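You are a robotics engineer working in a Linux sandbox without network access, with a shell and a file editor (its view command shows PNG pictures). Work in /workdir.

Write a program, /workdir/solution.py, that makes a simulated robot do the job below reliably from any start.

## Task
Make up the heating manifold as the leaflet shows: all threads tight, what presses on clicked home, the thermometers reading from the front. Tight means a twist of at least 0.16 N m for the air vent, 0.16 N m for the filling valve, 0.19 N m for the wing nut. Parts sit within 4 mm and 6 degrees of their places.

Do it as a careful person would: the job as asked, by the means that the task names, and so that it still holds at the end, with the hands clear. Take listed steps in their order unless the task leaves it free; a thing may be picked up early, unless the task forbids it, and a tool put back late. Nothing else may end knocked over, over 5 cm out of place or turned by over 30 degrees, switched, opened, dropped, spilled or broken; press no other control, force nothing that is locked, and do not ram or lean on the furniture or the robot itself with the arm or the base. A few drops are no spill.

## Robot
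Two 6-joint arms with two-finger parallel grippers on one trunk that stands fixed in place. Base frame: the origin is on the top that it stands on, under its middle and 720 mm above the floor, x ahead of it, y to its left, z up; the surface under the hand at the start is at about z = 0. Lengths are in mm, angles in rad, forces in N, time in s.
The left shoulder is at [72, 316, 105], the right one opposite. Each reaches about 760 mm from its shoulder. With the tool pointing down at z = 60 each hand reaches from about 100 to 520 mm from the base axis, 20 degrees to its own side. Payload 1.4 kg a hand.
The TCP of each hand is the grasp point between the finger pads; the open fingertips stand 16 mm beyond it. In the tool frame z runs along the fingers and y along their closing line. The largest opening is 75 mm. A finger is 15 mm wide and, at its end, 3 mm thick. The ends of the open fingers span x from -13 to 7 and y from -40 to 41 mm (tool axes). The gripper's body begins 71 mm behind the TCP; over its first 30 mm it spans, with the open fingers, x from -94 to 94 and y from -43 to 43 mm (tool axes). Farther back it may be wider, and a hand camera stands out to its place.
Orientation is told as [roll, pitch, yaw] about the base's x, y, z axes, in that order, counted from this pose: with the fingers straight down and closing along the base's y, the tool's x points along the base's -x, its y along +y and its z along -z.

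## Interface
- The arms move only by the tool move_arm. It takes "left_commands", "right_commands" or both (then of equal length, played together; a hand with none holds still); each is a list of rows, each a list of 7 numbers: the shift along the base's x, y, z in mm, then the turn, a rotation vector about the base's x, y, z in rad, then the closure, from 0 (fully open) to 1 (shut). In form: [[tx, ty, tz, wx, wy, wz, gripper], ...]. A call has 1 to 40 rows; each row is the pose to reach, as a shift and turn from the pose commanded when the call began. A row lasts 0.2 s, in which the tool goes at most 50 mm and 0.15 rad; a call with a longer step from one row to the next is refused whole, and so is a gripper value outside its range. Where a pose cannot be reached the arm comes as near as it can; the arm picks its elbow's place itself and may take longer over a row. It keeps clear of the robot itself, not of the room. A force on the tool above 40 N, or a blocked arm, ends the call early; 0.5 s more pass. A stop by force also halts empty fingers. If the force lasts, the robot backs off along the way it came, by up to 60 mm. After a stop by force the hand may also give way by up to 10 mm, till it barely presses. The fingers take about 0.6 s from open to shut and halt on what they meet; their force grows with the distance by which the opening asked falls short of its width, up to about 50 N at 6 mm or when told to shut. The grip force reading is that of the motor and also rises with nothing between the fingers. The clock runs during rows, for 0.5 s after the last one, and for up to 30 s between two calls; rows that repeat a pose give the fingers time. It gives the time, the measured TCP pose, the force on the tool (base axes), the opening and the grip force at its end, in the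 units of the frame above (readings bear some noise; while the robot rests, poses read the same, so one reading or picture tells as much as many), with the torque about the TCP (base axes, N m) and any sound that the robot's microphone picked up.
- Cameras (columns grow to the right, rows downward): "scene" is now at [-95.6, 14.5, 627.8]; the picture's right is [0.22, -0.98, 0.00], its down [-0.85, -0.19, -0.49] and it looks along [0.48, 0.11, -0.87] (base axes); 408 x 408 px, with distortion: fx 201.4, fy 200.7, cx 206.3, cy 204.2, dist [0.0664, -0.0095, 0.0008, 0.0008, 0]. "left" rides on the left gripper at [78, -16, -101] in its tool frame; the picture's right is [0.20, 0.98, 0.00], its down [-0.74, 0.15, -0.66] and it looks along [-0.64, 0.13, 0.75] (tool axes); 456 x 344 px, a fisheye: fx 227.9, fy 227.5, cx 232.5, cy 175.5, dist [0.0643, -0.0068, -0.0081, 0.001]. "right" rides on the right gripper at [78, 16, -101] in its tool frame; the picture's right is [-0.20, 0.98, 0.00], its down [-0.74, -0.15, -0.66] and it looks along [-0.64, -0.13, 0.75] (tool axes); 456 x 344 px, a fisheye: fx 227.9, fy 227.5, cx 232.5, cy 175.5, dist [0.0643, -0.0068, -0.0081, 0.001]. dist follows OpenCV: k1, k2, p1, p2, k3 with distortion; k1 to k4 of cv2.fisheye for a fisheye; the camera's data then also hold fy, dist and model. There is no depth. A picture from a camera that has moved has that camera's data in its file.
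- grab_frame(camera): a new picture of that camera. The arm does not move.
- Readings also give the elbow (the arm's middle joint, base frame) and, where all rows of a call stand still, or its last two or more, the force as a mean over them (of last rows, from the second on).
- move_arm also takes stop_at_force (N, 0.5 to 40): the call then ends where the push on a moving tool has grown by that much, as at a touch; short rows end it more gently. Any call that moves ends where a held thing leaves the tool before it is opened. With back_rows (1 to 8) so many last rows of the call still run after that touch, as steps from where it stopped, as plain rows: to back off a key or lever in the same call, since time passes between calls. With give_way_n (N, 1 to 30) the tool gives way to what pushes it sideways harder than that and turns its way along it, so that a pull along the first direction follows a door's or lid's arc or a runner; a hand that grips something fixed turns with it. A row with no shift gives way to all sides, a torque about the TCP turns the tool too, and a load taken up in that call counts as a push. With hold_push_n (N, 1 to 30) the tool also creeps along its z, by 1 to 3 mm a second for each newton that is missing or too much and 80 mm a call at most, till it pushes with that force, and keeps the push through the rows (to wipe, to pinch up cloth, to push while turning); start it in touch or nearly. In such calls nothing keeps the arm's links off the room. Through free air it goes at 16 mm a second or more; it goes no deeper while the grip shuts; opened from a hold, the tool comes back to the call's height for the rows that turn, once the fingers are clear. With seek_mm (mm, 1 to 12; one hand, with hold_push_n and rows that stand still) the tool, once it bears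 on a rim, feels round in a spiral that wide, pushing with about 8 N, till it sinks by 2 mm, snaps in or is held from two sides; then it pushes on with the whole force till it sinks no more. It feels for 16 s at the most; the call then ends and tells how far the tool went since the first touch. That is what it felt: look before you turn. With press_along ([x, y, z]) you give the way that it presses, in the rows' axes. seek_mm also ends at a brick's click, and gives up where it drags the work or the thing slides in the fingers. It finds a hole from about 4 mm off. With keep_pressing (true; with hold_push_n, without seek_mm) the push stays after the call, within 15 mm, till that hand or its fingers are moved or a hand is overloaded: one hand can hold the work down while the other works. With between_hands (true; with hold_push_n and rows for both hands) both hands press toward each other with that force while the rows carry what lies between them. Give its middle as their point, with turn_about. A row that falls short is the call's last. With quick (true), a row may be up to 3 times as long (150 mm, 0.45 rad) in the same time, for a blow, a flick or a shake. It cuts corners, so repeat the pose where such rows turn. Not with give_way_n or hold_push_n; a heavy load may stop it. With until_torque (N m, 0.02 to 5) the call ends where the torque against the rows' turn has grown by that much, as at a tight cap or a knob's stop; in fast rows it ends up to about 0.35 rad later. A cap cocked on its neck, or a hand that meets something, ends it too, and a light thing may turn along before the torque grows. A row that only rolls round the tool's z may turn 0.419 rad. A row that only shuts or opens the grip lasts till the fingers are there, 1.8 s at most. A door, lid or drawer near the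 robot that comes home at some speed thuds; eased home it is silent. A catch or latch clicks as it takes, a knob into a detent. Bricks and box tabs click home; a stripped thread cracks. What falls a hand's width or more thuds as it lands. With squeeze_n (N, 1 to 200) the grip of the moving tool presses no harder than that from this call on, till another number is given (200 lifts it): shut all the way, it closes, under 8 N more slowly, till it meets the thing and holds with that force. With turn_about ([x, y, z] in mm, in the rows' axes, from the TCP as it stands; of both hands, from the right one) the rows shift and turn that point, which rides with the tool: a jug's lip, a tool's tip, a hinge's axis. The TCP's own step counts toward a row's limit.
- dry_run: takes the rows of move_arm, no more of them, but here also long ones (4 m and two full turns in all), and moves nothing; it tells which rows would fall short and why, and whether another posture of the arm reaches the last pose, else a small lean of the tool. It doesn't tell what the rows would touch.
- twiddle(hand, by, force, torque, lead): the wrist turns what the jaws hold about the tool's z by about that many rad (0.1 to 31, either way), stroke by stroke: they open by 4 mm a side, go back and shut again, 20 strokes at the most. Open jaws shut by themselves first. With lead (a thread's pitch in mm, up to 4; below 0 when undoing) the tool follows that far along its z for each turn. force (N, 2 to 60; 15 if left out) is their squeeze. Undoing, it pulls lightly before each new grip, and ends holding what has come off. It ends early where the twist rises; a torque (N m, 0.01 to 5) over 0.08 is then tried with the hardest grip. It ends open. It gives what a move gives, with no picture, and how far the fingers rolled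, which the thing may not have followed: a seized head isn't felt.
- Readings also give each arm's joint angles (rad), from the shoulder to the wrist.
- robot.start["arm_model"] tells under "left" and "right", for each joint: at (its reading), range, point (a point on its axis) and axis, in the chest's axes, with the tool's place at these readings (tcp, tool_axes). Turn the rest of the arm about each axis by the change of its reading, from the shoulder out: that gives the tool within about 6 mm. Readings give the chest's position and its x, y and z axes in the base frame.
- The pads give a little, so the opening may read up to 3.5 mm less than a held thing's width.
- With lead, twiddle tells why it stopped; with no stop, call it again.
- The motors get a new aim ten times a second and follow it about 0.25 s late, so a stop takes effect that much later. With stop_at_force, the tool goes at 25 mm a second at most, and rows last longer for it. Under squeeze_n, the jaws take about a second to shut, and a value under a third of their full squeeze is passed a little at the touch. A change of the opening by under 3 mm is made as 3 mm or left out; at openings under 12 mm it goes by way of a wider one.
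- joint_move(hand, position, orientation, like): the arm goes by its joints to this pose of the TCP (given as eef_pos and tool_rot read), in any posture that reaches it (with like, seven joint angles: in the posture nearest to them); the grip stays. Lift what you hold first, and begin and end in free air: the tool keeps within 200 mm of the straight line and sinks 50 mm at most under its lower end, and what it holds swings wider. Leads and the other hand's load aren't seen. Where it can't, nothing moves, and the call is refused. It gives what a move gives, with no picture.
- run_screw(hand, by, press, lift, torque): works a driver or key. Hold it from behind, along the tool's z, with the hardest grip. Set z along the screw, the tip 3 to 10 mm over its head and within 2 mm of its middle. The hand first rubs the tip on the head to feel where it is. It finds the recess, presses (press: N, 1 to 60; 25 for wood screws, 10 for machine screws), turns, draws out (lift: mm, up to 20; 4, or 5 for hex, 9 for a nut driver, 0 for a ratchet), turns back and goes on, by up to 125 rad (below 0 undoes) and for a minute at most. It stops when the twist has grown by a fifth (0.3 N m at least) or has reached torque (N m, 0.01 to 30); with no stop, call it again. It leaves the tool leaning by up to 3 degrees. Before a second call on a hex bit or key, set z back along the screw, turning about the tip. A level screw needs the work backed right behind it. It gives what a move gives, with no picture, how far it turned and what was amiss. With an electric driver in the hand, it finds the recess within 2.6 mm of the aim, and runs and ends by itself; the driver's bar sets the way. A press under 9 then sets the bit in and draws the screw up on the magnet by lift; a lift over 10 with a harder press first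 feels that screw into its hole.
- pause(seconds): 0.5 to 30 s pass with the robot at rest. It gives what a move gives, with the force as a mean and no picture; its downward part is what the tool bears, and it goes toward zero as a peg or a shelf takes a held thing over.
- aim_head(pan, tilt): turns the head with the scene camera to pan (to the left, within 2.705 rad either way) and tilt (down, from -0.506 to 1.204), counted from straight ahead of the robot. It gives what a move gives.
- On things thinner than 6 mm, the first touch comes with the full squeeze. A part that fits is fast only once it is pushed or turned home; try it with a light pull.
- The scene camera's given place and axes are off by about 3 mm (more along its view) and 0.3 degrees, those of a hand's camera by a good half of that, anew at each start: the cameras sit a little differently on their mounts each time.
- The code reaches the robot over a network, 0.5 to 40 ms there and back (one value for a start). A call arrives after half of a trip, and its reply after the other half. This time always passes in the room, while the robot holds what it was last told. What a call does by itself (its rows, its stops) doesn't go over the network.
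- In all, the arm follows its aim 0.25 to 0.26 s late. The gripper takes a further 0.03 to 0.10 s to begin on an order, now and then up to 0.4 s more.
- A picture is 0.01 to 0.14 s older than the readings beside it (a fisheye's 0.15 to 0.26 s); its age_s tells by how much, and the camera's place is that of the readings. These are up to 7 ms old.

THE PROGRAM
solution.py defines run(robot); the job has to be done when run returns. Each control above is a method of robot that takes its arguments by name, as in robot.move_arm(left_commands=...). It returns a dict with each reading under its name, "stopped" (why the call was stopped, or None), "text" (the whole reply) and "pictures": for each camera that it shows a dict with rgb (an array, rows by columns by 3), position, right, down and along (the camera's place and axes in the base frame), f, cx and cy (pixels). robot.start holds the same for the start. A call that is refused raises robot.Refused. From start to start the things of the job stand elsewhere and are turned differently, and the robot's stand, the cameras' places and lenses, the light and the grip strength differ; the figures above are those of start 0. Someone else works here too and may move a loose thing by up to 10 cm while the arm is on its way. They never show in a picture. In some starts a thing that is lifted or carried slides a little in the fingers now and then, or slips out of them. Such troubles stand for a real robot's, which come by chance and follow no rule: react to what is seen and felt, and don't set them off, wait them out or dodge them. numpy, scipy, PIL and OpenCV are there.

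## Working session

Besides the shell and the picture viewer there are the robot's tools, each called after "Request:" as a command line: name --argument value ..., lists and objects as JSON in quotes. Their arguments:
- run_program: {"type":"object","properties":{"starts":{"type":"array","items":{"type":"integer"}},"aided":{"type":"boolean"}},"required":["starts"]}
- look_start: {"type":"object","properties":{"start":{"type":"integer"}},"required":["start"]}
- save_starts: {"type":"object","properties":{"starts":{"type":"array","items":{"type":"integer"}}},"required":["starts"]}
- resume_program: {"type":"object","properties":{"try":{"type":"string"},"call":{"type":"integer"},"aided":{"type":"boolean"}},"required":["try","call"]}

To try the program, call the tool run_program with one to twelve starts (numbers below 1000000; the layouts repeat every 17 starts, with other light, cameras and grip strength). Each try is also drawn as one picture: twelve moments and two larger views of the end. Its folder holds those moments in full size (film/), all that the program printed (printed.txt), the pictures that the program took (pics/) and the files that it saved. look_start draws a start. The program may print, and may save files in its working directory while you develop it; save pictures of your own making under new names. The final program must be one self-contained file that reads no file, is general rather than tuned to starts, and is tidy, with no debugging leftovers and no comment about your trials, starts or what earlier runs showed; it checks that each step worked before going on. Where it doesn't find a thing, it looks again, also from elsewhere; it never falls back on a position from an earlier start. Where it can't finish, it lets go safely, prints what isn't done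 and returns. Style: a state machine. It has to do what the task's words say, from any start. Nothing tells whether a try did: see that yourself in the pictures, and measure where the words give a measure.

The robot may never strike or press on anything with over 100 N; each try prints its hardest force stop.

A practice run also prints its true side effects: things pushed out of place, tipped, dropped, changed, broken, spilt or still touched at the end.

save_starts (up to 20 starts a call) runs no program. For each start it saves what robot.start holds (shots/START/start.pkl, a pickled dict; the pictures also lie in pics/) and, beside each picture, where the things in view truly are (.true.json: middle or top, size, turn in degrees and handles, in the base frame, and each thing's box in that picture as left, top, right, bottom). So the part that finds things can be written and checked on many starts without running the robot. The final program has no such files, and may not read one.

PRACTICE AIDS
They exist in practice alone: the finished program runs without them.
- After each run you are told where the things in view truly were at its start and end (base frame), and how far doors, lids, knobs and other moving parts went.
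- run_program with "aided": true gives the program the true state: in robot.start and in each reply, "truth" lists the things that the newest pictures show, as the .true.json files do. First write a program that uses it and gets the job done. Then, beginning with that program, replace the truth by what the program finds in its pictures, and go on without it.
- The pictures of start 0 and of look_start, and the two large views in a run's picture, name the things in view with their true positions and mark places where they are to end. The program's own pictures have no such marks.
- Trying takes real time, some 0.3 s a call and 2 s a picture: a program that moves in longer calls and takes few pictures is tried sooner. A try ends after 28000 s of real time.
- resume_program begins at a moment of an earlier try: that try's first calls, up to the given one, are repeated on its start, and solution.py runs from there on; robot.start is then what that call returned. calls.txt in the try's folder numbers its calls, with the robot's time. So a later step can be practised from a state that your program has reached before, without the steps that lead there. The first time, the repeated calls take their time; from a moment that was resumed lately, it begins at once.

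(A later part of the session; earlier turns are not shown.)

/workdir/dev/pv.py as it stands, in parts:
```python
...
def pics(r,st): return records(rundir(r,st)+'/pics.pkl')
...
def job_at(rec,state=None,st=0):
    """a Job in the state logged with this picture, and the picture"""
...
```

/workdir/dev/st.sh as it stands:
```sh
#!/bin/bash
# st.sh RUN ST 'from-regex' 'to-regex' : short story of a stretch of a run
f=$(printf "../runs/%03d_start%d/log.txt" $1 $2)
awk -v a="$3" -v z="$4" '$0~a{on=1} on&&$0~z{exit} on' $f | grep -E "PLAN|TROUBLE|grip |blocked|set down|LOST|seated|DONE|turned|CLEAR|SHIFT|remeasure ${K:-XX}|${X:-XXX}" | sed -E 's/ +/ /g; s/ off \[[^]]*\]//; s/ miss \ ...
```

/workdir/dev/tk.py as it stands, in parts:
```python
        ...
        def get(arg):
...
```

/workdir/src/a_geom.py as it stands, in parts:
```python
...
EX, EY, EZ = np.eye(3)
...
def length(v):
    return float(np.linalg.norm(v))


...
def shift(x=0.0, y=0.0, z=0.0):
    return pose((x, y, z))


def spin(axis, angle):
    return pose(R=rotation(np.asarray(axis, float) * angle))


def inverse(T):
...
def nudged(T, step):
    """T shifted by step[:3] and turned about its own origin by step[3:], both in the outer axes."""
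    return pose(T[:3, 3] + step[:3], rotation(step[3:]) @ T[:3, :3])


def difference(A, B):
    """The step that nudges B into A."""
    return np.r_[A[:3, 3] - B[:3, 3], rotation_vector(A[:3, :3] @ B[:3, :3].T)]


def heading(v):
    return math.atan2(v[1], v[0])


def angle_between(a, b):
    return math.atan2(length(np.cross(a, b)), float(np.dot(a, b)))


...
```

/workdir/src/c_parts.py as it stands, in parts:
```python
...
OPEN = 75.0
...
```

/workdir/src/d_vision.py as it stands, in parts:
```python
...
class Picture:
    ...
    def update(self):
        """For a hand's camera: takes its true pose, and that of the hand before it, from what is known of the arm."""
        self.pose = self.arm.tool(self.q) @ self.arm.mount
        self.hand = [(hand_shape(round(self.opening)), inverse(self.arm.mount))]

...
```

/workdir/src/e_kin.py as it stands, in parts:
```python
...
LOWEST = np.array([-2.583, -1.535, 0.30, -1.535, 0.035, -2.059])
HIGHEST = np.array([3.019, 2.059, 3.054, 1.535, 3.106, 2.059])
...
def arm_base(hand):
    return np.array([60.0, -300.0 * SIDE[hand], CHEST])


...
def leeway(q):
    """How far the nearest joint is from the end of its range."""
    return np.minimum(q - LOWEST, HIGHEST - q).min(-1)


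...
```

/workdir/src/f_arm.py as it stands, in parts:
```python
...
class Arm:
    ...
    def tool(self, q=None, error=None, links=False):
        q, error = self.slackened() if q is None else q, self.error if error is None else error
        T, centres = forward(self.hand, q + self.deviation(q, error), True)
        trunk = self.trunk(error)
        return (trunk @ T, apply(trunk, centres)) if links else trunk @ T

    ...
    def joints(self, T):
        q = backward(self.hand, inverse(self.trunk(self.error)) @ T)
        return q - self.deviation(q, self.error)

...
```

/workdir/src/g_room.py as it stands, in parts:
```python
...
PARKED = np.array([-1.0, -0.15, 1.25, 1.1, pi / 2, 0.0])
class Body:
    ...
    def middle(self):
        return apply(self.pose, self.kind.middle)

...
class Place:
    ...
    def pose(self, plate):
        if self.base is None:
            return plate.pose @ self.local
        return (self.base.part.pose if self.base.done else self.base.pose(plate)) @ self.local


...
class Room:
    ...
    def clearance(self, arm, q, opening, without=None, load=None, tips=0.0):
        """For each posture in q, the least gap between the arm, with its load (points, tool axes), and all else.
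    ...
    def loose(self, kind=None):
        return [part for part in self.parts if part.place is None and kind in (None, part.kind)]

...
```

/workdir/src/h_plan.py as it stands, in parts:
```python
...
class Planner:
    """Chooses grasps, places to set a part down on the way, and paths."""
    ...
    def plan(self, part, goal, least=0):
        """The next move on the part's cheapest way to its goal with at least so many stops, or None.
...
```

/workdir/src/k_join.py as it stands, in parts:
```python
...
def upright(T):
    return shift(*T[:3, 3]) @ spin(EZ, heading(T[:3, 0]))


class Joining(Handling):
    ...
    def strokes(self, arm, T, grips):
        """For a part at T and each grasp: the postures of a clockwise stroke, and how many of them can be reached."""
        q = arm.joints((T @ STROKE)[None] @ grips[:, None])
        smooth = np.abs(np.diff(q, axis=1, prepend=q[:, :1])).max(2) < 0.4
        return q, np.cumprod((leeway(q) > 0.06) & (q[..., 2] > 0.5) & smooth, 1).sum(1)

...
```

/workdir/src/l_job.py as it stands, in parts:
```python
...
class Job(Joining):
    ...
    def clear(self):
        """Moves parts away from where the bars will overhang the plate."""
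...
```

```bash
cd /workdir/dev; cat pv.py p1.py sh.py | head -90; ls ../start0 ../runs/019_start44 | head -40; python3 sh.py 19 44 352
```

```text
"""helpers to read a run's logged pictures"""
from tk import *
def records(f):
    f=open(f,'rb');out=[]
    while True:
        try: out.append(pickle.load(f))
        except Exception: return out
def rundir(r,st): return f'/workdir/v/f{st}' if r=='f' else f'/workdir/runs/{int(r):03d}_start{st}'
def pics(r,st): return records(rundir(r,st)+'/pics.pkl')
def calls(r,st): return records(rundir(r,st)+'/calls.pkl')
def picture(rec):
    d=dict(rec['data']);d['rgb']=cv2.imdecode(d['rgb'],1)[...,::-1];p=Picture(d);p.pose=rec['pose'];p.hand=[(hand_shape(round(rec['width'])),inverse(rec['mount']))];return p
PLATE=Shape(plate_solids(),4)
def bodies_of(state,parts=True):
    B=[Body(PLATE,state['plate']),Body(LEAFLET,state['leaflet'])]
    for n,T,m,place,held in state['parts'] if parts else []:
        if not held: b=Body(KINDS[n].shape,T,KINDS[n],m);b.place=place;B.append(b)
    return B
def shown(rec,state=None,s=1,crop=None):
    p=picture(rec);items=in_camera(p,bodies_of(state or rec['state']))
    if rec['load']: items=[(KINDS[rec['load']].shape,inverse(rec['mount'])@rec['held'])]+items
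    return overlay(p,items,s,crop,others=p.hand,allv=True)
def job_at(rec,state=None,st=0):
    """a Job in the state logged with this picture, and the picture"""
    L=state or rec['state'];s0=pickle.load(open(f'/workdir/shots/{st%17}/start.pkl','rb'));b=Job(type('R',(),dict(start=s0,Refused=KeyError)));room=b.room
    room.plate=Body(b.plate,L['plate']);room.leaflet=Body(LEAFLET,L['leaflet']);room.parts=[]
    for a,e in zip(b.arms,L['arms']): a.error,a.mount,a.sense,a.q=e;a.would_pass=lambda p:True
    arm=next(a for a in b.arms if a.hand==rec['hand']);arm.width=rec['width']
    for n,T,m,pl,h in L['parts']:
        p=Body(KINDS[n].shape,T,KINDS[n],m);room.parts.append(p)
        if pl: p.place=next(x for x in b.places if x.label==pl);p.place.part=p;p.place.done=pl!=L['place']
        if h: arm.load,arm.held=p,rec['held']
    b.place=next((x for x in b.places if x.label==L['place']),None)
    pic=picture(rec);pic.arm=arm;pic.q=rec['q'];return b,arm,pic
"""offline planner test on surveyed layouts"""
from pv import *
def goals(plate): return [(p.kind.name,p.pose(Body(None,plate))) for p in leaflet_places()]
def test(st,L):
    s0=pickle.load(open(f'/workdir/shots/{st%17}/start.pkl','rb'));b=Bench(type('R',(),dict(start=s0)));room=b.room
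    room.plate=Body(b.plate,L['plate']);room.leaflet=Body(LEAFLET,L['leaflet']);room.parts=[Body(KINDS[p[0]].shape,p[1],KINDS[p[0]],1) for p in L['parts']]
    for a in b.arms: a.q=PARKED.copy()
    out=['shadow: '+' '.join('%s %d'%(p.kind.name,d) for p in room.parts for d in [room.from_bars(apply(p.pose,p.kind.hull)).min()] if d<32)]
    for n,goal in goals(L['plate']):
        C=[p for p in room.parts if p.kind.name==n and p.place is None]
        if not C: out.append(n+' none');continue
        part=C[0];txt=n+' (%d,%d)'%tuple(part.middle[:2]);t=time.time()
        for k in range(5):
            m=b.planner.plan(part,goal)
            if m is None: txt+=' FAIL';break
            m.final=m.stops is None;m.targets=goal@part.kind.turns if m.final else np.array([shift(z=-apply(T,part.shape.corners)[:,2].min())@T for T in m.stops]);G=part.kind.grasps[m.number];i,c=b.planner.placing(m.arm,part,m.targets,G,part.kind.widths[m.number],m.final)
            if i is None: txt+=' NOPLACE';break
            i=m.targets[i]
            txt+=' | %s %.1f t%d>%d'%(m.arm.hand[0],m.cost,np.degrees(np.arccos(-(part.pose@G)[2,2])),np.degrees(np.arccos(-(i@G)[2,2])))+'L'*int(part.kind.loose[m.number]);part.pose=i;part.pose=part.settled(part.middle+EZ)
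            if m.final: break
            txt+=' (%d,%d)'%tuple(part.middle[:2])
        part.pose=goal;part.place=1;out.append(txt+' %.0fs'%(time.time()-t))
    return out
if __name__=='__main__':
    for a in sys.argv[1:]:
        r,st=a.split(':');print(a);print('\n'.join(test(int(st),pickle.load(open(rundir(r,int(st))+'/state.pkl','rb')))))
"""python3 dev/sh.py RUN ST n1 n2 ... : logged hand pictures with the model drawn in (suffix r = raw)"""
from pv import *
r,st=sys.argv[1],int(sys.argv[2]);P={p['n']:p for p in pics(r,st)};ims=[];lab=[]
S=float(os.environ.get('S',1))
for a in sys.argv[3:]:
    p=P[int(a.rstrip('r'))]
    im=up(picture(p).rgb.astype(np.uint8),S)[::-1,::-1] if a.endswith('r') else shown(p,s=S)
    ims.append(im);lab.append(a)
sheet(ims,int(os.environ.get('C',3)),labels=lab)
../runs/019_start44:
calls.pkl
calls.txt
ck_0268.bin
ck_0329.bin
ck_0648.bin
ck_0671.bin
ck_0732.bin
ck_1202.bin
film
film.png
log.txt
pics
pics.pkl
printed.txt
solution.py
state.pkl

../start0:
picsTraceback (most recent call last):
  File "/workdir/dev/sh.py", line 6, in <module>
    p=P[int(a.rstrip('r'))]
      ~^^^^^^^^^^^^^^^^^^^^
KeyError: 352
```

```bash
cd /workdir/dev; grep -E "^ *[0-9]+ +(33[0-9]|34[0-9]|35[0-2]) " ../runs/019_start44/log.txt | cut -c1-200 | head -30; ./st.sh 19 44 'DONE control' 'DONE blue bar' | tail -22 | head -14
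```

```text
 555 334    remeasure red thermometer q 0.959 first 0.959 hidden False n 56.8 moved [-2.3 -2.2 -1.0|0.007 -0.008 0.044]
 555 334    dial 0.51 turn -0.035
 555 334    remeasure red bar q 0.542 first 0.542 hidden False n 190 moved [-1.5 0.1 -0.5|0.007 -0.003 0.001]
 558 336    remeasure red bar q 0.438 first 0.438 hidden False n 183 moved [1.1 -0.9 0.1|0.001 -0.010 -0.008]
 563 339   grip red bar above 0.098 off [-0.7 -0.8 0.4|0.017 -0.010 -0.003] width 35.9 of 36 loose False F 0.52
 566 341    hold red bar sup 0.566 first 0.566 n 157 moved [-0.5 -0.2 -0.1|0.009 -0.002 -0.001] w 35.9
 566 341 STATE set_down
 573 345    hold red bar sup 0.77 first 0.77 n 213 moved [0.2 -0.1 -0.3|0.003 0.004 -0.001] w 35.9
 579 348   set down red bar miss [0.8 -0.8 0.0|0.001 -0.009 -0.008] above 7.07 F -5.16 lean 0
 582 351    remeasure red thermometer q 0.949 first 0.949 hidden False n 42.1 moved [1.0 0.6 0.6|0.003 -0.009 -0.055]
 582 351    dial 0.189 turn 0.157
 582 351    remeasure red bar q 0.807 first 0.807 hidden False n 280 moved [-2.1 7.9 2.3|-0.009 -0.003 -0.016]
 582 351 STATE clear
 582 351 STATE choose
 582 351 PLAN red bar [227 185 28.2] merit 0.807 right cost 8.755784 final False tilt 0.394
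 582 351 STATE pick
 759 495 set down red bar above 2.1 F -5.73 lean 0
 763 498 PLAN red bar [230 176 28] merit 0.807 right cost 8.7 final False tilt 0.397
 773 507 grip red bar above -0.842 width 35.9 of 36  F 0.16
 785 516 set down red bar above 1.9 F -5.43 lean 0
 788 519 PLAN red bar [231 177 27.9] merit 0.807 right cost 8.7 final False tilt 0.397
 800 528 grip red bar above -4.03 width 35.9 of 36  F 0.02
 811 537 set down red bar above 3.76 F -5.05 lean 0
 815 540 PLAN red bar [231 178 28] merit 0.807 right cost 8.7 final False tilt 0.396
 824 548 grip red bar above 0.606 width 35.9 of 36  F 0.23
 836 557 set down red bar above 7.17 F -5.26 lean 0
 840 560 PLAN red bar [231 179 28] merit 0.807 right cost 8.7 final False tilt 0.395
 849 568 grip red bar above 0.049 width 35.9 of 36  F 0
 860 577 set down red bar above 5.03 F -5.83 lean 0
 864 580 PLAN red bar [231 179 28.2] merit 0.807 right cost 8.7 final False tilt 0.397
```

View /workdir/runs/019_start44/film.png

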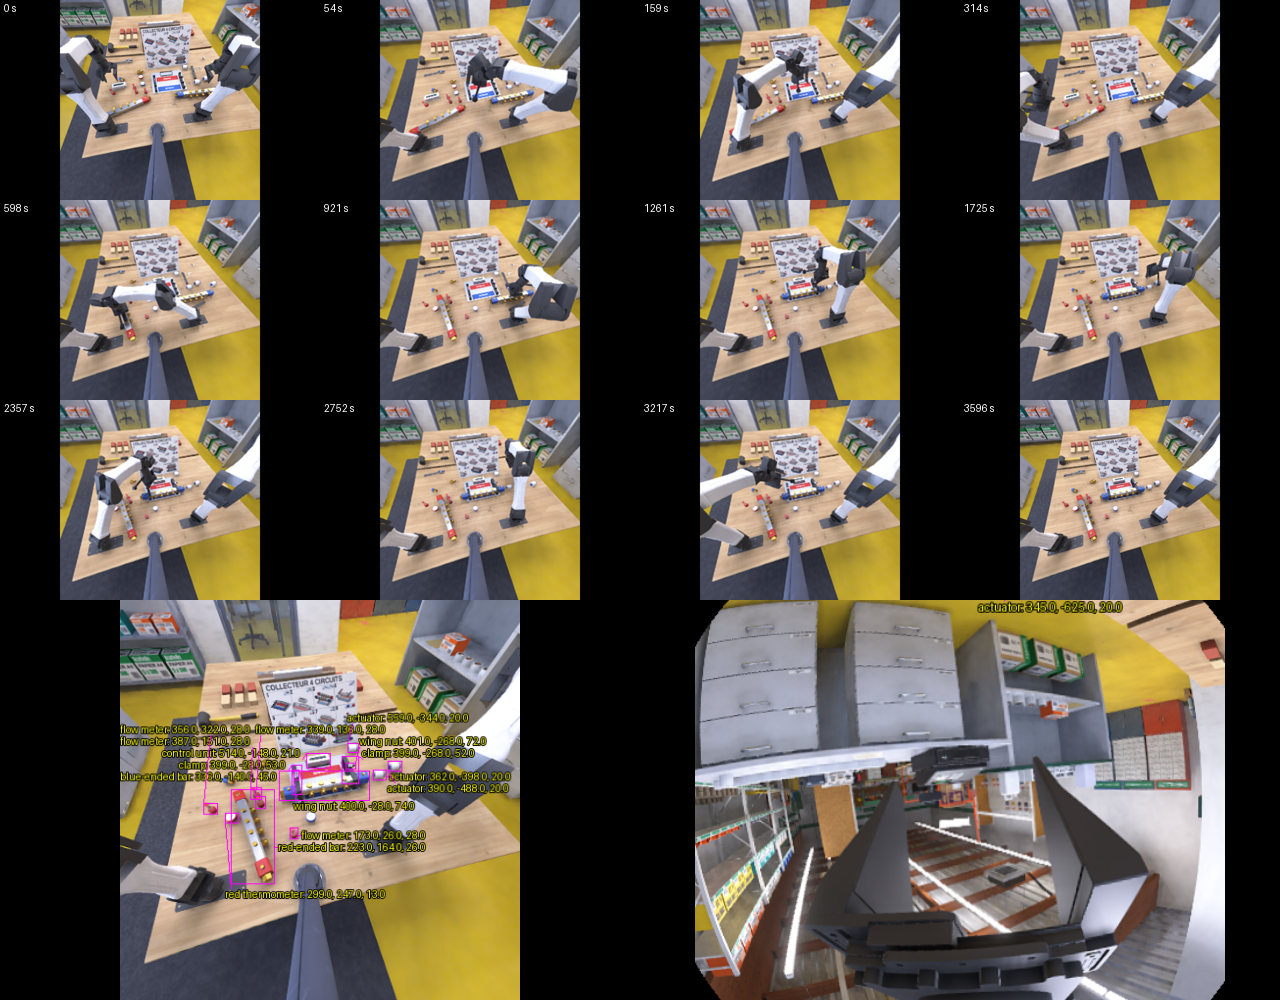

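```bash
cd /workdir/dev; cat > p2.py <<'E'
"""p2.py RUN ST N label : the planner's steps in the state logged at picture N"""
from pv import *
r,st,n,label=sys.argv[1],int(sys.argv[2]),int(sys.argv[3]),sys.argv[4]
P=[p for p in pics(r,st) if p['n']>=n and p['state']]
b,arm,pic=job_at(P[0],st=st)
for a in b.arms: a.q=PARKED.copy()
place=next(p for p in b.places if p.label==label)
cw=Planner.cheapest_way;last={}
def spy(kind,poses,visits,tolls,mounts,least):
    t,s=cw(kind,poses,visits,tolls,mounts,least);last.update(t=t,s=s,poses=poses,visits=visits,tolls=tolls,mounts=mounts);last['n']=last.get('n',0)+1;return t,s
Planner.cheapest_way=staticmethod(spy)
for part in b.room.loose(place.kind):
    t0=time.time();last.clear();m=b.planner.plan(part,place.pose(b.room.plate))
    print(part.kind.name,part.middle.round(),'yaw %.2f lean %.2f'%(heading(part.pose[:3,0]),angle_between(part.pose[:3,2],EZ)),'cost',m and round(m.cost,2),'iters',last['n'],'%.0fs'%(time.time()-t0))
    if m:
        for a,p,f in last['s']:
            T=last['poses'][p] if p>=0 else place.pose(b.room.plate);G=part.kind.grasps[part.kind.first[f]]
            print('   ',b.arms[a].hand,p,T[:3,3].round(),'yaw %.2f lean %.2f'%(heading(T[:3,0]),angle_between(T[:3,2],EZ)),'fam',f,'w',part.kind.widths[part.kind.first[f]],'L'*int(part.kind.loose[part.kind.first[f]]),'tilt %.2f'%angle_between((T@G)[:3,2],-EZ),'c %.2f'%(last['visits'][a,p,f] if p>=0 else last['mounts'][a,f]),'toll %.2f'%last['tolls'][p] if p>0 else '', 'q',b.arms[a].joints(T@G).round(2) if not part.kind.alike else '')
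E
python3 p2.py 19 44 519 'red bar'; python3 p2.py 19 44 330 'red bar'
```

```text
red bar [230. 175.  26.] yaw 1.83 lean 0.00 cost 8.73 iters 12 0s
    right 0 [230. 175.   0.] yaw 1.83 lean 0.00 fam 7 w 36  tilt 0.39 c 0.41  q [1.25 0.84 0.96 1.13 1.88 1.06]
    right 2 [230. 175.   0.] yaw 1.83 lean 0.00 fam 7 w 36  tilt 0.39 c 0.15 toll 6.39 q [1.25 0.84 0.96 1.13 1.88 1.05]
    left 2 [230. 175.   0.] yaw 1.83 lean 0.00 fam 1 w 36  tilt 0.79 c 0.59 toll 6.39 q [ 1.05 -0.38  2.59  0.7   2.3   1.21]
    left -1 [ 458. -148.   19.] yaw 0.00 lean 0.00 fam 1 w 36  tilt 0.79 c 1.20  q [ 0.73  1.03  0.69  0.85  1.   -0.67]
red bar [205. 216.  28.] yaw -2.84 lean 0.01 cost 8.86 iters 8 0s
    right 0 [205. 216.   2.] yaw -2.84 lean 0.01 fam 7 w 36  tilt 0.40 c 0.46  q [ 1.25  0.96  0.76  1.12  1.33 -0.48]
    right 2 [230. 175.   0.] yaw 1.83 lean 0.00 fam 7 w 36  tilt 0.39 c 0.15 toll 6.47 q [1.25 0.84 0.96 1.13 1.88 1.05]
    left 2 [230. 175.   0.] yaw 1.83 lean 0.00 fam 1 w 36  tilt 0.79 c 0.59 toll 6.47 q [ 1.05 -0.38  2.59  0.7   2.3   1.21]
    left -1 [ 458. -148.   19.] yaw 0.00 lean 0.00 fam 1 w 36  tilt 0.79 c 1.20  q [ 0.73  1.03  0.69  0.85  1.   -0.67]
```

```bash
cd /workdir/dev; echo --46; K=clamp X="hold clamp|NO PLAN" W=140 ./st.sh 19 46 'DONE right clamp' 'PLAN right wing' | head -16; echo --48;  K=clamp X="hold clamp|NO PLAN" W=140 ./st.sh 19 48 'DONE blue bar' 'PLAN .* wing' | head -18
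```

```text
--46
 752 466 DONE right clamp
 752 466 PLAN left clamp [663 -474 8.53] merit 0.832 right cost 18.3 final False tilt 0.479
 757 470 remeasure clamp q 0.963 first 0.963 n 93.2 moved [3.5 2.6 1.0|-0.007 0.004 0.003]
 760 472 remeasure clamp q 0.855 first 0.855 n 101 moved [-0.3 1.9 -0.8|-0.003 0.007 0.000]
 767 476 grip clamp above 2.4 width 5.8 of 22 loose True F 0.26
 778 484 set down clamp above 0.191 F 0.62 lean 0
 781 487 remeasure clamp q 0.251 first 0.251 n 58.5 moved [-0.7 -5.4 1.2|-0.002 -0.004 0.071]
 781 487 PLAN left clamp [304 -472 8.53] merit 0.963 right cost 0.0 final True tilt 0.131
 784 491 remeasure clamp q 0.049 first 0.049 n 16.4 moved [3.3 -3.2 0.1|-0.001 0.000 -0.033]
 784 491 TROUBLE the clamp is not where it was
 784 491 NO PLAN left clamp []
 787 495 PLAN left clamp [326 -495 8.53] merit 0.539 right cost 0.0 final True tilt 0.131
 790 499 remeasure clamp q 0.122 first 0.122 n 49.1 moved [1.1 -1.5 0.3|-0.000 -0.000 0.001]
 790 499 TROUBLE the clamp is not where it was
 790 499 NO PLAN left clamp []
 808 519 NO PLAN left clamp [([ 761.128, -377.524, 8.525])]
--48
 607 369 DONE blue bar
 607 369 PLAN right clamp [429 -327 8.02] merit 0.977 right cost 8.6e-05 final True tilt 0.009
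 613 373 remeasure clamp q 0.979 first 0 n 82.5 moved [51.8 81.7 -1.5|-0.019 -0.001 -3.120]
 613 373 TROUBLE the clamp lies otherwise than thought
 613 373 PLAN right clamp [674 -336 8.53] merit 0.944 right cost 17.2 final False tilt 0.553
 619 377 remeasure clamp q 0.945 first 0.945 n 101 moved [-0.1 -2.6 -1.5|0.003 -0.002 -0.009]
 622 379 remeasure clamp q 0.921 first 0.921 n 101 moved [-0.7 -0.3 -0.4|-0.001 0.001 0.002]
 630 384 grip clamp above 3.46 width 5.8 of 22 loose True F -0.2
 639 392 set down clamp above 1.44 F -0.03 lean 0
 643 395 remeasure clamp q 0.358 first 0.358 n 69.7 moved [-5.5 0.9 1.2|-0.001 -0.001 -0.184]
 643 395 PLAN right clamp [447 -398 9.72] merit 0.945 right cost 6.4e-06 final True tilt 0.002
 646 399 remeasure clamp q 0.196 first 0.196 n 73.9 moved [0.2 -1.2 -0.4|0.001 -0.000 0.001]
 646 399 TROUBLE the clamp is not where it was
 646 399 NO PLAN right clamp [([ 480.312, -245.431, 6.519])]
 650 403 NO PLAN left clamp [([ 482.516, -243.361, 8.525])]
 654 407 PLAN right clamp [727 -302 8.53] merit 0.414 right cost 18.8 final False tilt 0.89
 661 411 remeasure clamp q 0 first 0 n 1.52 moved [1.7 0.3 0.2|-0.000 -0.000 -0.021]
 661 411 TROUBLE the clamp is not where it was
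```

```bash
cd /workdir/dev; echo --39; X="SEEN|lowered" W=110 ./st.sh 19 39 'DONE blue bar' 'PLAN .* wing' | head -36
```

```text
--39
 606 373 DONE blue bar
 606 373 PLAN right clamp [464 -121 8.53] merit 0.972 right cost 0.1 final True tilt 0.262
 626 385 grip clamp above 1.09 width 19.2 of 20  F 0
 631 391 SEEN [-3.9 8.6 47.9|0.080 -0.059 0.031] h 44.3 view -0.112
 634 393 SEEN [0.2 2.4 27.1|0.020 -0.081 0.022] h 27 view -0.123
 649 401 lowered [-0.2 -0.2 23.3|0.020 -0.054 0.002] F 2.89
 649 402 SEEN [2.5 -2.9 23.7|0.022 -0.046 -0.004] h 25.8 view -0.098
 672 416 lowered [5.1 -2.8 23.8|0.025 -0.051 -0.009] F 4.32
 672 417 SEEN [5.0 -1.8 23.7|0.026 -0.053 -0.003] h 27.6 view -0.112
 676 420 SEEN [5.1 -1.6 28.4|0.034 -0.060 -0.002] h 32.3 view -0.106
 686 427 SEEN [-0.3 1.7 28.1|0.052 -0.033 0.003] h 27.7 view -0.11
 696 432 lowered [-1.1 1.5 22.7|0.038 -0.031 0.004] F 3.2
 696 433 SEEN [0.7 0.1 23.2|0.039 -0.045 0.006] h 23.7 view -0.108
 711 442 lowered [2.3 1.2 1.0|0.015 -0.015 0.014] F 3.71
 711 443 SEEN [-0.1 1.6 1.8|0.015 0.020 0.021] h 1.56 view -0.15
 716 446 seated clamp sup 0.431 n 48.6
 716 446 PLAN right clamp [407 32.4 80.5] merit 0.972 left cost 0.1 final True tilt 0.137
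 734 457 grip clamp above -0.407 width 7 of 20  F 0.05
 737 459 TROUBLE the fingers did not close on the clamp as they should
 737 459 PLAN right clamp [402 24.5 82.4] merit 0.972 right cost 12.7 final False tilt 0.224
 754 469 grip clamp above -0.951 width 0 of 22 loose True F -0.33
 758 471 TROUBLE the fingers did not close on the clamp as they should
 758 471 PLAN right clamp [403 27.1 81.9] merit 0.972 right cost 1.0 final True tilt 0.525
 766 479 grip clamp above -0.439 width 7 of 20  F -0.32
 770 481 TROUBLE the fingers did not close on the clamp as they should
 770 481 PLAN right clamp [403 31.4 81.5] merit 0.972 left cost 1.0 final True tilt 0.526
 791 494 grip clamp above -1.79 width 6.8 of 20  F 0.25
 794 496 TROUBLE the fingers did not close on the clamp as they should
 794 496 PLAN right clamp [613 -215 8.53] merit 0.988 right cost 7.0 final False tilt 0.654
 813 508 grip clamp above -1.41 width 19.2 of 20  F -0.45
 833 519 set down clamp above 3.98 F 5.44 lean 0
 836 522 PLAN right clamp [204 -153 8.92] merit 0.988 left cost 0.0 final True tilt 0.127
 858 534 grip clamp above 1.1 width 19.2 of 20  F 0.42
 864 540 SEEN [1.6 2.4 41.7|-0.049 -0.069 -0.017] h 42.9 view 0.058
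 868 542 SEEN [0.4 1.5 31.9|-0.041 -0.047 -0.004] h 32.4 view 0.087
 882 550 lowered [-0.2 0.9 19.0|-0.032 -0.018 0.003] F 2.95
```

```bash
cd /workdir/dev; grep -h "seated clamp" ../runs/019_*/log.txt | awk '{printf "%s/%s ", $6,$8}'; echo; grep -h "seated clamp" ../runs/019_start39/log.txt | cut -c1-120 | head -5; S=1.3 C=2 python3 sh.py 19 39 446r 446
```

```text
0.608/52.6 0.56/39.3 0.754/54.5 0.568/43.9 0.747/64.3 0.577/58.1 0.501/32.3 0.707/58 0.684/45.1 0.723/50.1 0.431/48.6 0.69/45.8 0.391/36.2 0.696/46.7 0.684/69.1 0.437/41.3 0.719/43.2 0.574/58.7 0.447/24.8 0.723/36.1 0.411/26.4 0.663/38.6 0.74/69.6 
 716 446    seated clamp sup 0.431 n 48.6 off [0.4 1.6 25.0|-0.009 -0.006 0.004]
4102 2549    seated clamp sup 0.69 n 45.8 off [-1.3 0.3 1.8|0.001 0.031 0.004]
```

View /workdir/v/a.png

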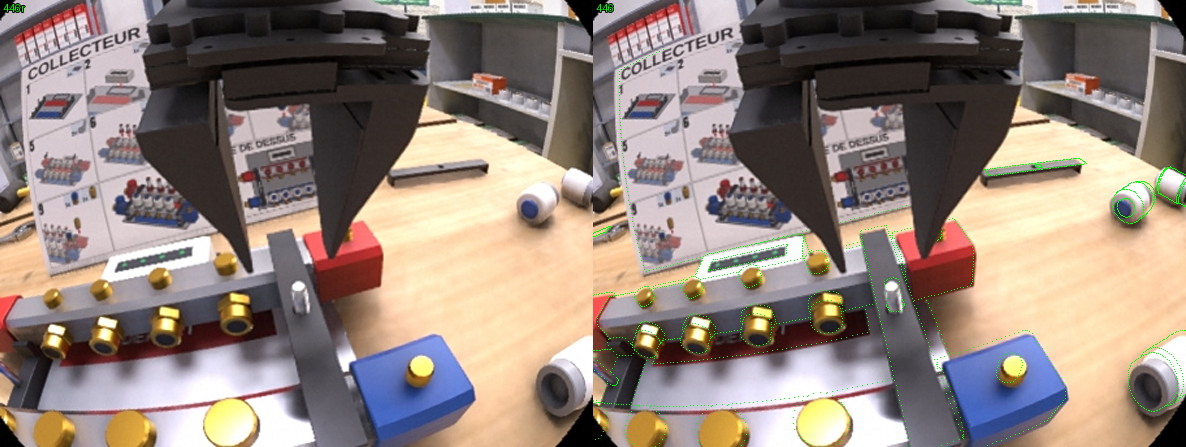

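```bash
cd /workdir/dev; for s in 34 35 36 37 39 41 42 44 48; do echo $s $(grep -h "TROUBLE.*no room to turn" ../runs/019_start$s/log.txt | awk '{printf "%s:%s ", $2,$NF}'); done; X="stroke|regrip" W=120 ./st.sh 19 36 'DONE filling' 'END' | head -24
```

```text
34 1821:valve 2116:vent 2468:vent
35 2429:nut
36 3084:vent 3107:vent 3126:vent 3144:vent
37 1801:vent 2073:vent
39 5588:nut 7354:valve 7579:vent 7599:vent 7619:vent 7639:vent
41 1097:nut
42 2366:vent
44 1328:nut
48 1735:nut
5205 3331 DONE filling valve
```

```bash
cd /workdir/dev; awk '$2>3040 && $2<3110' ../runs/019_start36/log.txt | grep -E "PLAN|TROUBLE|stroke|regrip|turned|grip " | cut -c1-130 | head -14; cat > t80.py <<'E'
from pv import *
for a in sys.argv[1:]:
    st,n=map(int,a.split(':'))
    rec=[p for p in pics(19,st) if p['n']<=n][-1];b,arm,pic=job_at(rec,st=st)
    part=arm.load;kind=part.kind;place=b.place
    T=upright(arm.tool()@arm.held);T=shift(*(place.pose(b.room.plate)-T)[:2,3])@T;old=inverse(T)@arm.tool()
    usable = np.nonzero(~kind.loose & (kind.grasps[:, 2, 2] < -0.85))[0]
    grips, opening = kind.grasps[usable], min(kind.size[:2].max() + 24, OPEN)
    q, count = b.strokes(arm, T, grips)
    merit = (np.minimum(count, 38) - 30 * (1 + grips[:, 2, 2]) - 8 * np.ptp(q[:, :25, :3], axis=1).sum(1) - 14 * (kind.widths[usable] < kind.widths[0]) - 50 * (count < 5))
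    print(a,kind.name,arm.hand,T[:3,3].round(),'dist',length((T[:3,3]-arm_base(arm.hand))[:2]).__round__(),'q',arm.q.round(2),'tilt %.2f'%math.acos(-old[2,2]),'clear now',b.room.clearance(arm,arm.q[None],opening,part).round(1))
    out=[]
    for k in np.argsort(-merit)[:60]:
        back = (heading(grips[k][:3, 1]) - heading(old[:3, 1]) + 0.8) % (2 * pi) - 0.8
        rest = difference(spin(EZ, -back) @ grips[k], old)
        path = arm.joints(np.array([shift(z=min(8, 60 * t)) @ T @ spin(EZ, t * back) @ nudged(old, t * rest) for t in np.linspace(0, 1, 14)[1:]]))
        c=b.room.clearance(arm,np.r_[path,q[k,:1]],opening,part)
        out.append('n%d t%.1f b%.1f L%.2f(j%d) c%.0f@%d'%(count[k],math.acos(-grips[k][2,2]),back,leeway(path).min(),np.minimum(path-LOWEST,HIGHEST-path).min(0).argmin(),c.min(),c.argmin()))
    print('  ',' | '.join(out[:3]+out[11::16]))
E
python3 t80.py 36:3084 36:3107 34:1821 34:2116 37:1801 39:7579 42:2366 35:2429 41:1097 44:1328 48:1735
```

```text
4735 3048   grip air vent above -0.19 off [0.2 -0.5 0.0|0.015 0.016 0.006] width 31.6 of 33 loose False F 0.2
4755 3061 PLAN air vent [254 549 28.8] merit 0.781 left cost 0.6085782 final True tilt 0.134
4769 3070   grip air vent above -0.458 off [-2.2 -1.5 -0.8|-0.013 -0.010 0.008] width 31.7 of 33 loose False F -0.16
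4789 3082    stroke 0 of -0.1 lag/M  w 31.9 
4793 3084    turned 0 above 0.919 tight False
4793 3084 TROUBLE there is no room to turn the air vent
4799 3088 PLAN air vent [528 135 91.2] merit 0.781 left cost 1.1063762 final True tilt 0.262
4826 3103   grip air vent above -2.97 off [1.2 1.4 -2.7|0.051 0.008 -0.005] width 32 of 33 loose False F 0.59
4828 3105    stroke 0.1 of 0.1 lag/M -10/4 w 31.8 
4829 3107    turned 0.1 above 1.59 tight False
4829 3107 TROUBLE there is no room to turn the air vent
36:3084 air vent left [528. 135.  63.] dist 497 q [0.24 0.79 0.83 1.42 1.46 2.03] tilt 0.10 clear now [19.]
   n25 t0.4 b5.2 L-0.86(j5) c16@5 | n19 t0.3 b5.0 L-0.93(j5) c15@7 | n25 t0.5 b5.2 L-0.87(j5) c15@5 | n20 t0.5 b4.7 L-1.00(j5) c16@5 | n0 t0.1 b-0.3 L-0.27(j3) c18@13 | n0 t0.1 b0.0 L-0.30(j3) c19@0 | n0 t0.3 b-0.8 L-0.26(j3) c2@12
36:3107 air vent left [528. 135.  63.] dist 497 q [ 0.53  0.68  1.08  1.21  1.8  -1.92] tilt 0.27 clear now [18.3]
   n24 t0.4 b3.1 L-0.21(j3) c2@3 | n19 t0.3 b2.9 L-0.22(j3) c-0@4 | n25 t0.5 b3.1 L-0.21(j3) c6@3 | n20 t0.5 b2.6 L-0.20(j3) c10@4 | n0 t0.1 b2.9 L-0.24(j3) c-2@4 | n0 t0.1 b3.1 L-0.31(j3) c-4@3 | n0 t0.3 b2.9 L-0.37(j3) c-4@3
34:1821 filling valve left [ 346. -105.   62.] dist 496 q [0.82 0.87 0.73 1.46 1.33 1.75] tilt 0.24 clear now [13.5]
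   n24 t0.5 b-0.8 L-0.24(j3) c10@6 | n20 t0.4 b5.2 L-1.10(j5) c11@6 | n18 t0.4 b5.0 L-0.99(j5) c10@6 | n5 t0.4 b3.7 L-0.97(j5) c10@7 | n0 t0.1 b4.7 L-0.92(j5) c5@13 | n0 t0.3 b2.9 L-0.97(j5) c9@13 | n0 t0.1 b5.0 L-0.99(j5) c-10@13
34:2116 air vent right [ 453. -104.   60.] dist 439 q [ 0.5   0.69  0.98  1.52  1.43 -1.87] tilt 0.14 clear now [17.7]
   n39 t0.1 b-0.0 L-0.02(j3) c18@13 | n37 t0.1 b-0.3 L-0.01(j3) c19@0 | n34 t0.1 b-0.5 L-0.01(j3) c19@0 | n27 t0.4 b-0.8 L-0.03(j3) c19@0 | n12 t0.3 b3.9 L-1.04(j5) c18@13 | n14 t0.5 b4.2 L-1.04(j5) c17@13 | n0 t0.1 b1.8 L-1.06(j5) c18@13
37:1801 air vent right [ 448. -166.   63.] dist 411 q [ 0.36  0.68  1.02  1.53  1.39 -1.45] tilt 0.13 clear now [17.9]
   n29 t0.1 b-0.3 L-0.02(j3) c19@0 | n29 t0.3 b-0.3 L-0.02(j3) c19@0 | n26 t0.1 b-0.5 L-0.01(j3) c19@0 | n18 t0.1 b5.0 L-0.96(j5) c19@0 | n5 t0.1 b3.7 L-1.03(j5) c19@0 | n5 t0.4 b0.5 L-0.01(j3) c11@9 | n0 t0.1 b1.3 L-0.75(j5) c18@13
39:7579 air vent right [470. -13.  61.] dist 501 q [ 0.8   0.87  0.74  1.48  1.82 -1.71] tilt 0.25 clear now [14.7]
   n24 t0.4 b-0.8 L-0.25(j3) c10@6 | n25 t0.5 b-0.8 L-0.26(j3) c10@6 | n21 t0.4 b5.2 L-1.03(j5) c9@1 | n6 t0.3 b4.2 L-1.05(j5) c9@2 | n0 t0.1 b4.7 L-0.89(j5) c9@8 | n0 t0.0 b5.0 L-0.96(j5) c8@13 | n0 t0.1 b-0.3 L-0.23(j3) c15@6
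42:2366 air vent right [ 461. -108.   61.] dist 445 q [ 0.5   0.68  0.99  1.52  1.42 -1.87] tilt 0.14 clear now [18.8]
   n40 t0.1 b0.0 L-0.01(j3) c19@13 | n37 t0.1 b-0.3 L-0.01(j3) c19@13 | n34 t0.1 b-0.5 L-0.01(j3) c19@0 | n28 t0.4 b-0.8 L-0.02(j3) c19@0 | n13 t0.3 b3.9 L-1.06(j5) c17@2 | n9 t0.4 b3.7 L-0.98(j5) c17@2 | n0 t0.1 b1.8 L-1.04(j5) c17@5
35:2429 wing nut right [404.  71.  74.] dist 507 q [ 1.04  0.86  0.79  1.39  1.93 -1.7 ] tilt 0.38 clear now [18.7]
   n15 t0.4 b4.7 L-0.90(j5) c10@7 | n17 t0.5 b4.7 L-0.90(j5) c11@13 | n0 t0.1 b0.0 L-0.29(j3) c12@12 | n0 t0.5 b3.1 L-1.04(j5) c2@9 | n0 t0.3 b4.7 L-0.89(j5) c-9@10
41:1097 wing nut right [402.  67.  71.] dist 502 q [ 1.08  0.89  0.85  1.39  2.14 -1.67] tilt 0.58 clear now [19.]
   n14 t0.4 b4.7 L-0.93(j5) c4@8 | n16 t0.5 b4.7 L-0.93(j5) c6@7 | n0 t0.1 b3.1 L-1.09(j5) c2@11 | n0 t0.3 b0.0 L-0.06(j3) c19@0 | n0 t0.3 b4.7 L-0.93(j5) c-14@11
44:1328 wing nut right [403. -28.  74.] dist 438 q [ 0.75  0.72  0.94  1.52  1.57 -1.4 ] tilt 0.02 clear now [19.]
   n18 t0.1 b4.7 L-0.89(j5) c12@13 | n16 t0.3 b4.7 L-0.90(j5) c12@13 | n16 t0.4 b4.7 L-0.91(j5) c13@13 | n0 t0.0 b-0.0 L-0.02(j3) c19@0 | n0 t0.1 b4.7 L-0.88(j5) c3@13
48:1735 wing nut right [404.  73.  65.] dist 507 q [ 0.81  0.84  0.78  1.23  1.36 -0.66] tilt 0.37 clear now [2.7]
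   n17 t0.4 b0.0 L0.27(j3) c2@13 | n19 t0.5 b0.0 L0.30(j3) c1@13 | n0 t0.1 b4.7 L-1.01(j5) c-3@5 | n0 t0.4 b1.6 L-0.50(j3) c-3@9 | n0 t0.4 b0.0 L-0.47(j3) c-9@13
```

```bash
cd /workdir/dev; echo --39; X="SEEN|lowered|press" W=110 ./st.sh 19 39 'DONE actuator 4' 'NO PLAN' | awk '/PLAN red therm.*final True/{on=1} on' | head -30; echo --37; grep -n -B12 -A3 "TROUBLE.*stopped" ../runs/019_start37/log.txt | grep -B14 -A2 -i "40\|force" | grep -vE "STATE|manifold|base sup" | cut -d' ' -f1- | cut -c1-150 | tail -14
```

```text
--39
11711 6429 PLAN red thermometer [302 498 14] merit 1 left cost 0.2 final True tilt 0.123
11733 6440 grip red thermometer above -0.317 width 38.7 of 40  F -0.47
11738 6446 SEEN [5.3 -6.0 37.7|-0.015 -0.086 -0.001] h 43.7 view -0.781
11746 6448 SEEN [3.4 -1.6 20.4|0.006 -0.036 0.002] h 23 view -0.819
11765 6456 lowered [-1.2 0.7 8.2|0.017 0.011 -0.006] F 4.17
11765 6457 SEEN [-0.3 1.3 8.1|0.015 0.003 -0.010] h 7.17 view -0.85
11773 6458 press 8 F 8.57 z 69.4 
11774 6459 press 11 F 11.6 z 68.9 
11776 6460 press 14 F 14.8 z 68.8 
11777 6461 press 17 F 17.3 z 68.4 
11778 6462 press 20 F 20.3 z 67.6 
11780 6463 press 23 F 23.9 z 65.7 
11781 6464 press 26 F 26.5 z 65.4 
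11782 6465 press 29 F 28.7 z 62.7 
11784 6467 SEEN [-0.3 1.3 8.1|0.008 -0.002 -0.010] h 7.22 view -0.854
11791 6468 press 8 F 7.84 z 69.2 
11793 6469 press 11 F 11 z 68.9 
11794 6470 press 14 F 13.6 z 68.6 
11795 6471 press 17 F 18.2 z 68.2 
11797 6472 press 20 F 20.2 z 67.7 
11798 6473 press 23 F 22.9 z 66.5 
11799 6474 press 26 F 26.1 z 65.5 
11801 6475 press 29 F 28.6 z 61.4 
11802 6476 press 32 F 30.3 z 60.9 
11803 6477 press 35 F 33.6 z 60.4 
11805 6479 SEEN [-0.7 1.2 8.0|0.004 -0.011 -0.009] h 7.06 view -0.849
11813 6480 press 8 F 8.89 z 69.2 
11814 6481 press 11 F 12.2 z 68.8 
11815 6482 press 14 F 15.6 z 68.6 
11817 6483 press 17 F 17.2 z 68.2 
--37
914-2271 1444    dial 0.639 turn 0
917-2271 1444    SEEN [0.5 0.4 7.8|-0.021 -0.000 0.005] h 8.32 view 0.346
919-2273 1445      press 8 F 6.46 z 65.6 
920-2274 1446      press 11 F 9.04 z 64.4 
921-2276 1447      press 14 F 12.1 z 63.2 
922-2277 1448      press 17 F 13.8 z 62.2 
923-2278 1449      press 20 F 17.1 z 60.9 
924-2280 1450      press 23 F 20 z 58.5 
925-2281 1451     ! move_arm heard: snap / stopped in row 3 (left hand): the force on the tool passed its limit at 40 N (the readings are from after t
926:2281 1451 TROUBLE the left arm was stopped (stopped in row 3 (left hand): the force on the tool passed its limit at 40 N (the readings are from af
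```

```bash
cd /workdir/dev; awk '$2>6483' ../runs/019_start39/log.txt | grep -E "PLAN|TROUBLE|SEEN|lowered|seated|grip |LOST|press 3[58]|heard|DONE" | sed -E 's/ +/ /g; s/ off \[[^]]*\]//' | cut -c1-105 | head -14; echo --37;  awk '$2>=1451 && $2<1470' ../runs/019_start37/log.txt | grep -E "PLAN|TROUBLE|seated|DONE" | cut -c1-130 | head -4; echo --36; X="SEEN|NO PLAN" W=110 ./st.sh 19 36 'DONE red therm' 'PLAN filling' | grep -v SEEN| head -24; echo --43; grep -E "dial|seated red th" ../runs/019_start43/log.txt | awk '$1>2000' | cut -c1-100 | grep -B6 "seated red"; grep -h "heard: snap" -B1 ../runs/019_*/log.txt | grep " press " | awk '{print int($6)}' | sort -n | uniq -c | awk '{printf "%s:%s ",$2,$1}'
```

```text
11825 6489 press 35 F 33 z 60.5 
11826 6490 press 38 F 37.3 z 60 
11828 6492 SEEN [-0.5 0.9 8.0|-0.003 -0.013 -0.006] h 7.23 view -0.848
11837 6495 seated red thermometer sup 0.721 n 41.4
11837 6495 PLAN red thermometer [462 313 79.6] merit 1 left cost 0.22385168 final True tilt 0.06
11856 6504 grip red thermometer above -0.774 width 39.8 of 40 loose False F 0.46
11856 6505 SEEN [-3.4 12.0 5.6|-0.083 -0.011 0.087] h 14.9 view 1.85
11870 6515 SEEN [-3.3 12.1 3.4|-0.089 -0.011 0.089] h 12.8 view 1.87
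11870 6515 TROUBLE the red thermometer sits on the rim
11875 6520 SEEN [2.6 -9.1 36.2|-0.307 -0.117 0.001] h 29.2 view 1.7
11881 6522 SEEN [6.7 0.5 25.5|-0.029 -0.117 -0.015] h 25.1 view 1.73
11885 6525 SEEN [2.5 -1.3 25.0|-0.043 -0.113 -0.013] h 23.8 view 1.7
11899 6532 lowered [0.2 0.9 11.2|-0.014 -0.074 -0.006] F 4.58
11899 6533 SEEN [1.9 1.7 11.5|-0.019 -0.080 -0.003] h 12.5 view 1.73
--37
2281 1451 TROUBLE the left arm was stopped (stopped in row 3 (left hand): the force on the tool passed its limit at 40 N (the read
2285 1455    seated red thermometer sup 0.976 n 55.9 off [0.5 0.4 1.5|-0.014 -0.008 0.006]
2285 1455 DONE red thermometer
2285 1455 PLAN blue thermometer [521 290 14.7] merit 0.786 left cost 0.23152691 final True tilt 0.125
--36
4530 2903 DONE red thermometer
4530 2903 NO PLAN blue thermometer [([356.346, 415.827, 13.05 ])]
4548 2912 NO PLAN blue thermometer [([356.099, 414.755, 13.05 ])]
4554 2916 NO PLAN blue thermometer [([356.682, 415.329, 13.05 ])]
4560 2920 NO PLAN blue thermometer [([357.387, 413.845, 13.05 ])]
4566 2924 NO PLAN blue thermometer [([356.757, 415.193, 13.05 ])]
4579 2932 NO PLAN blue thermometer [([357.037, 415.815, 13.05 ])]
4585 2936 NO PLAN blue thermometer [([354.879, 416.516, 13.05 ])]
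4591 2940 NO PLAN blue thermometer [([357.015, 416.215, 13.05 ])]
4605 2949 NO PLAN blue thermometer [([357.534, 413.91 , 13.05 ])]
4610 2953 NO PLAN blue thermometer [([358.117, 414.142, 13.05 ])]
4617 2957 NO PLAN blue thermometer [([356.481, 413.885, 13.05 ])]
4622 2961 NO PLAN blue thermometer [([357.626, 413.701, 13.05 ])]
4658 2994 NO PLAN blue thermometer [([356.044, 413.488, 13.05 ])]
--43
2691 1755    dial 0.298 turn -0.052
2694 1759    dial 0.397 turn -0.052
2697 1761    dial 0.402 turn -0.052
2705 1766    dial 0.432 turn -0.052
2715 1774    dial 0.475 turn -0.052
2719 1777    dial 0.647 turn -0.035
2719 1777    seated red thermometer sup 1 n 56.7 off [0.5 0.4 1.2|0.023 -0.015 -0.042]
8:1 9:2 10:3 11:3 12:8 13:7 14:15 15:19 16:18 17:17 18:11 19:6 20:6 26:1 
```

```bash
cd /workdir/dev; grep -E "SHIFT" ../runs/019_start36/log.txt | cut -c1-90 | head; for s in 34 35 37 38 39 41 42 43 44 46 48; do echo -n "$s:$(grep -c SHIFT ../runs/019_start$s/log.txt) "; done; echo; grep TROUBLE ../runs/019_start36/log.txt | cut -c1-75 | awk '{$1="";print}' | sed 's/TROUBLE//' | head -24; grep -h "SHIFT" ../runs/019_start{35,37,39,48}/log.txt | cut -c1-70 | head -12
```

```text
3211 2021    SHIFT [3.0 5.5 0.0|0.000 0.000 0.001]
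3551 2211    SHIFT [19.7 309.9 0.0|0.000 0.000 0.336]
4857 3126    SHIFT [7.8 -3.9 0.0|0.000 0.000 0.003]
4883 3144    SHIFT [-5.7 2.7 0.0|0.000 0.000 -0.002]
34:2 35:1 37:0 38:0 39:7 41:0 42:0 43:0 44:0 46:0 48:1 
 282  the left arm was stopped (stopped in row 4 (left hand): th
 577  the right arm was stopped (stopped in row 8 (right hand):
 1011  the right arm was stopped (stopped in row 4 (right hand):
 1051  the fingers did not close on the wing nut as they should
 1055  the wing nut lies otherwise than thought
 1218  the wing nut does not go onto its place
 1340  the wing nut does not go onto its place
 1484  the wing nut does not go onto its place
 1620  the wing nut does not go onto its place
 2043  the flow meter is not where it was
 2047  the flow meter lies otherwise than thought
 2052  the flow meter lies otherwise than thought
 2065  the hand does not get down to the flow meter
 2080  the hand does not get down to the flow meter
 2091  the hand does not get down to the flow meter
 2095  the flow meter is not where it was
 2103  the flow meter is not where it was
 2118  the hand does not get down to the flow meter
 2133  the hand does not get down to the flow meter
 2149  the hand does not get down to the flow meter
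 2165  the hand does not get down to the flow meter
 2182  the fingers did not close on the flow meter as they shoul
 2204  the manifold cannot be made out
 2389  the right arm was stopped (stopped in row 8 (right hand):
4747 2945    SHIFT [-1.6 6.3 0.0|0.000 0.000 0.001]
2491 1557    SHIFT [1.8 -7.1 0.0|0.000 0.000 0.000]
5366 3137    SHIFT [5.4 3.1 0.0|0.000 0.000 0.023]
9748 5292    SHIFT [-2.8 -6.2 0.0|0.000 0.000 -0.005]
10505 5688    SHIFT [4.5 4.5 0.0|0.000 0.000 0.011]
12796 7201    SHIFT [-7.4 0.4 0.0|0.000 0.000 0.024]
12809 7208    SHIFT [3.3 -6.3 0.0|0.000 0.000 -0.037]
13098 7373    SHIFT [0.5 6.5 0.0|0.000 0.000 0.003]
3048 1969    SHIFT [-0.5 2.9 0.0|0.000 0.000 0.027]
```

```bash
cd /workdir/dev; awk '$2>=2021 && $2<2095' ../runs/019_start36/log.txt | grep -vE "STATE|remeasure [^f]|dial|manifold sup|base sup|press" | sed -E 's/ +/ /g' | cut -c1-170 | head -24; S=0.8 C=4 python3 sh.py 19 36 $(python3 -c "
from pv import *
print(' '.join(str(p['n']) for p in pics(19,36) if 2030<=p['n']<=2066)[-19:])")
```

```text
3211 2021 hold flow meter sup 0.711 first 0.711 n 28.4 moved [0.0 0.4 -0.4|0.010 -0.017 -0.003] w 26.2
3211 2021 SHIFT [3.0 5.5 0.0|0.000 0.000 0.001]
3211 2021 SEEN [-4.2 -8.9 26.2|-0.058 -0.031 -0.020] h 30.8 view -1.11
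3214 2023 hold flow meter sup 0.757 first 0.757 n 29.9 moved [0.4 -0.1 -0.2|0.005 0.004 -0.002] w 26.2
3214 2023 SEEN [-0.3 -2.5 17.2|-0.015 -0.024 0.017] h 18.7 view -1.11
3219 2026 steered [0.3 -0.1 -0.0|-0.009 0.018 -0.004] from [1.1 1.4 -0.0|0.003 0.009 -0.017] beyond 0.8
3223 2028 lowered [-0.2 -1.5 1.1|0.010 -0.006 0.005] F 2.34
3223 2029 hold flow meter sup 0.658 first 0.658 n 24.3 moved [-0.1 -0.3 0.1|0.005 0.001 -0.002] w 26.2
3223 2029 SEEN [1.1 -1.0 1.1|0.011 -0.011 0.004] h 2.1 view -1.15
3229 2033 ! move_arm heard: snap
3230 2035 hold flow meter sup 0.698 first 0.698 n 19.4 moved [-0.5 -0.4 0.5|0.003 -0.029 -0.001] w 26.2
3230 2035 SEEN [0.1 -0.9 -0.9|-0.020 -0.015 0.009] h -0.267 view -1.14
3235 2038 seated flow meter sup 0.83 n 50.7 off [-0.3 -0.2 0.2|-0.014 -0.003 -0.000]
3235 2038 DONE flow meter 2
3235 2038 checkpoint 2038
3235 2038 PLAN flow meter 3 [405 365 29.2] merit 0.996 left cost 1.5454454 final True tilt 0.523
3244 2043 remeasure filling valve q 0 first 0 hidden False n 2.23 moved [6.1 0.1 -0.1|0.000 -0.000 0.010]
3244 2043 remeasure flow meter q 0 first 0 hidden False n 7.7 moved [0.5 9.8 0.4|0.000 -0.001 0.014]
3244 2043 remeasure flow meter q 0 first 0 hidden False n 0 moved [-1.0 0.2 0.0|-0.000 0.000 0.001]
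3244 2043 TROUBLE the flow meter is not where it was
3244 2043 PLAN flow meter 3 [477 400 28.7] merit 0.934 left cost 1.5361984 final True tilt 0.521
3248 2047 remeasure filling valve q 0 first 0 hidden False n 1.23 moved [-0.3 2.2 0.1|-0.000 0.000 0.010]
3248 2047 remeasure flow meter q 0.341 first 0.244 hidden False n 20.7 moved [-9.7 4.8 15.1|0.948 1.606 -1.178]
3248 2047 TROUBLE the flow meter lies otherwise than thought
```

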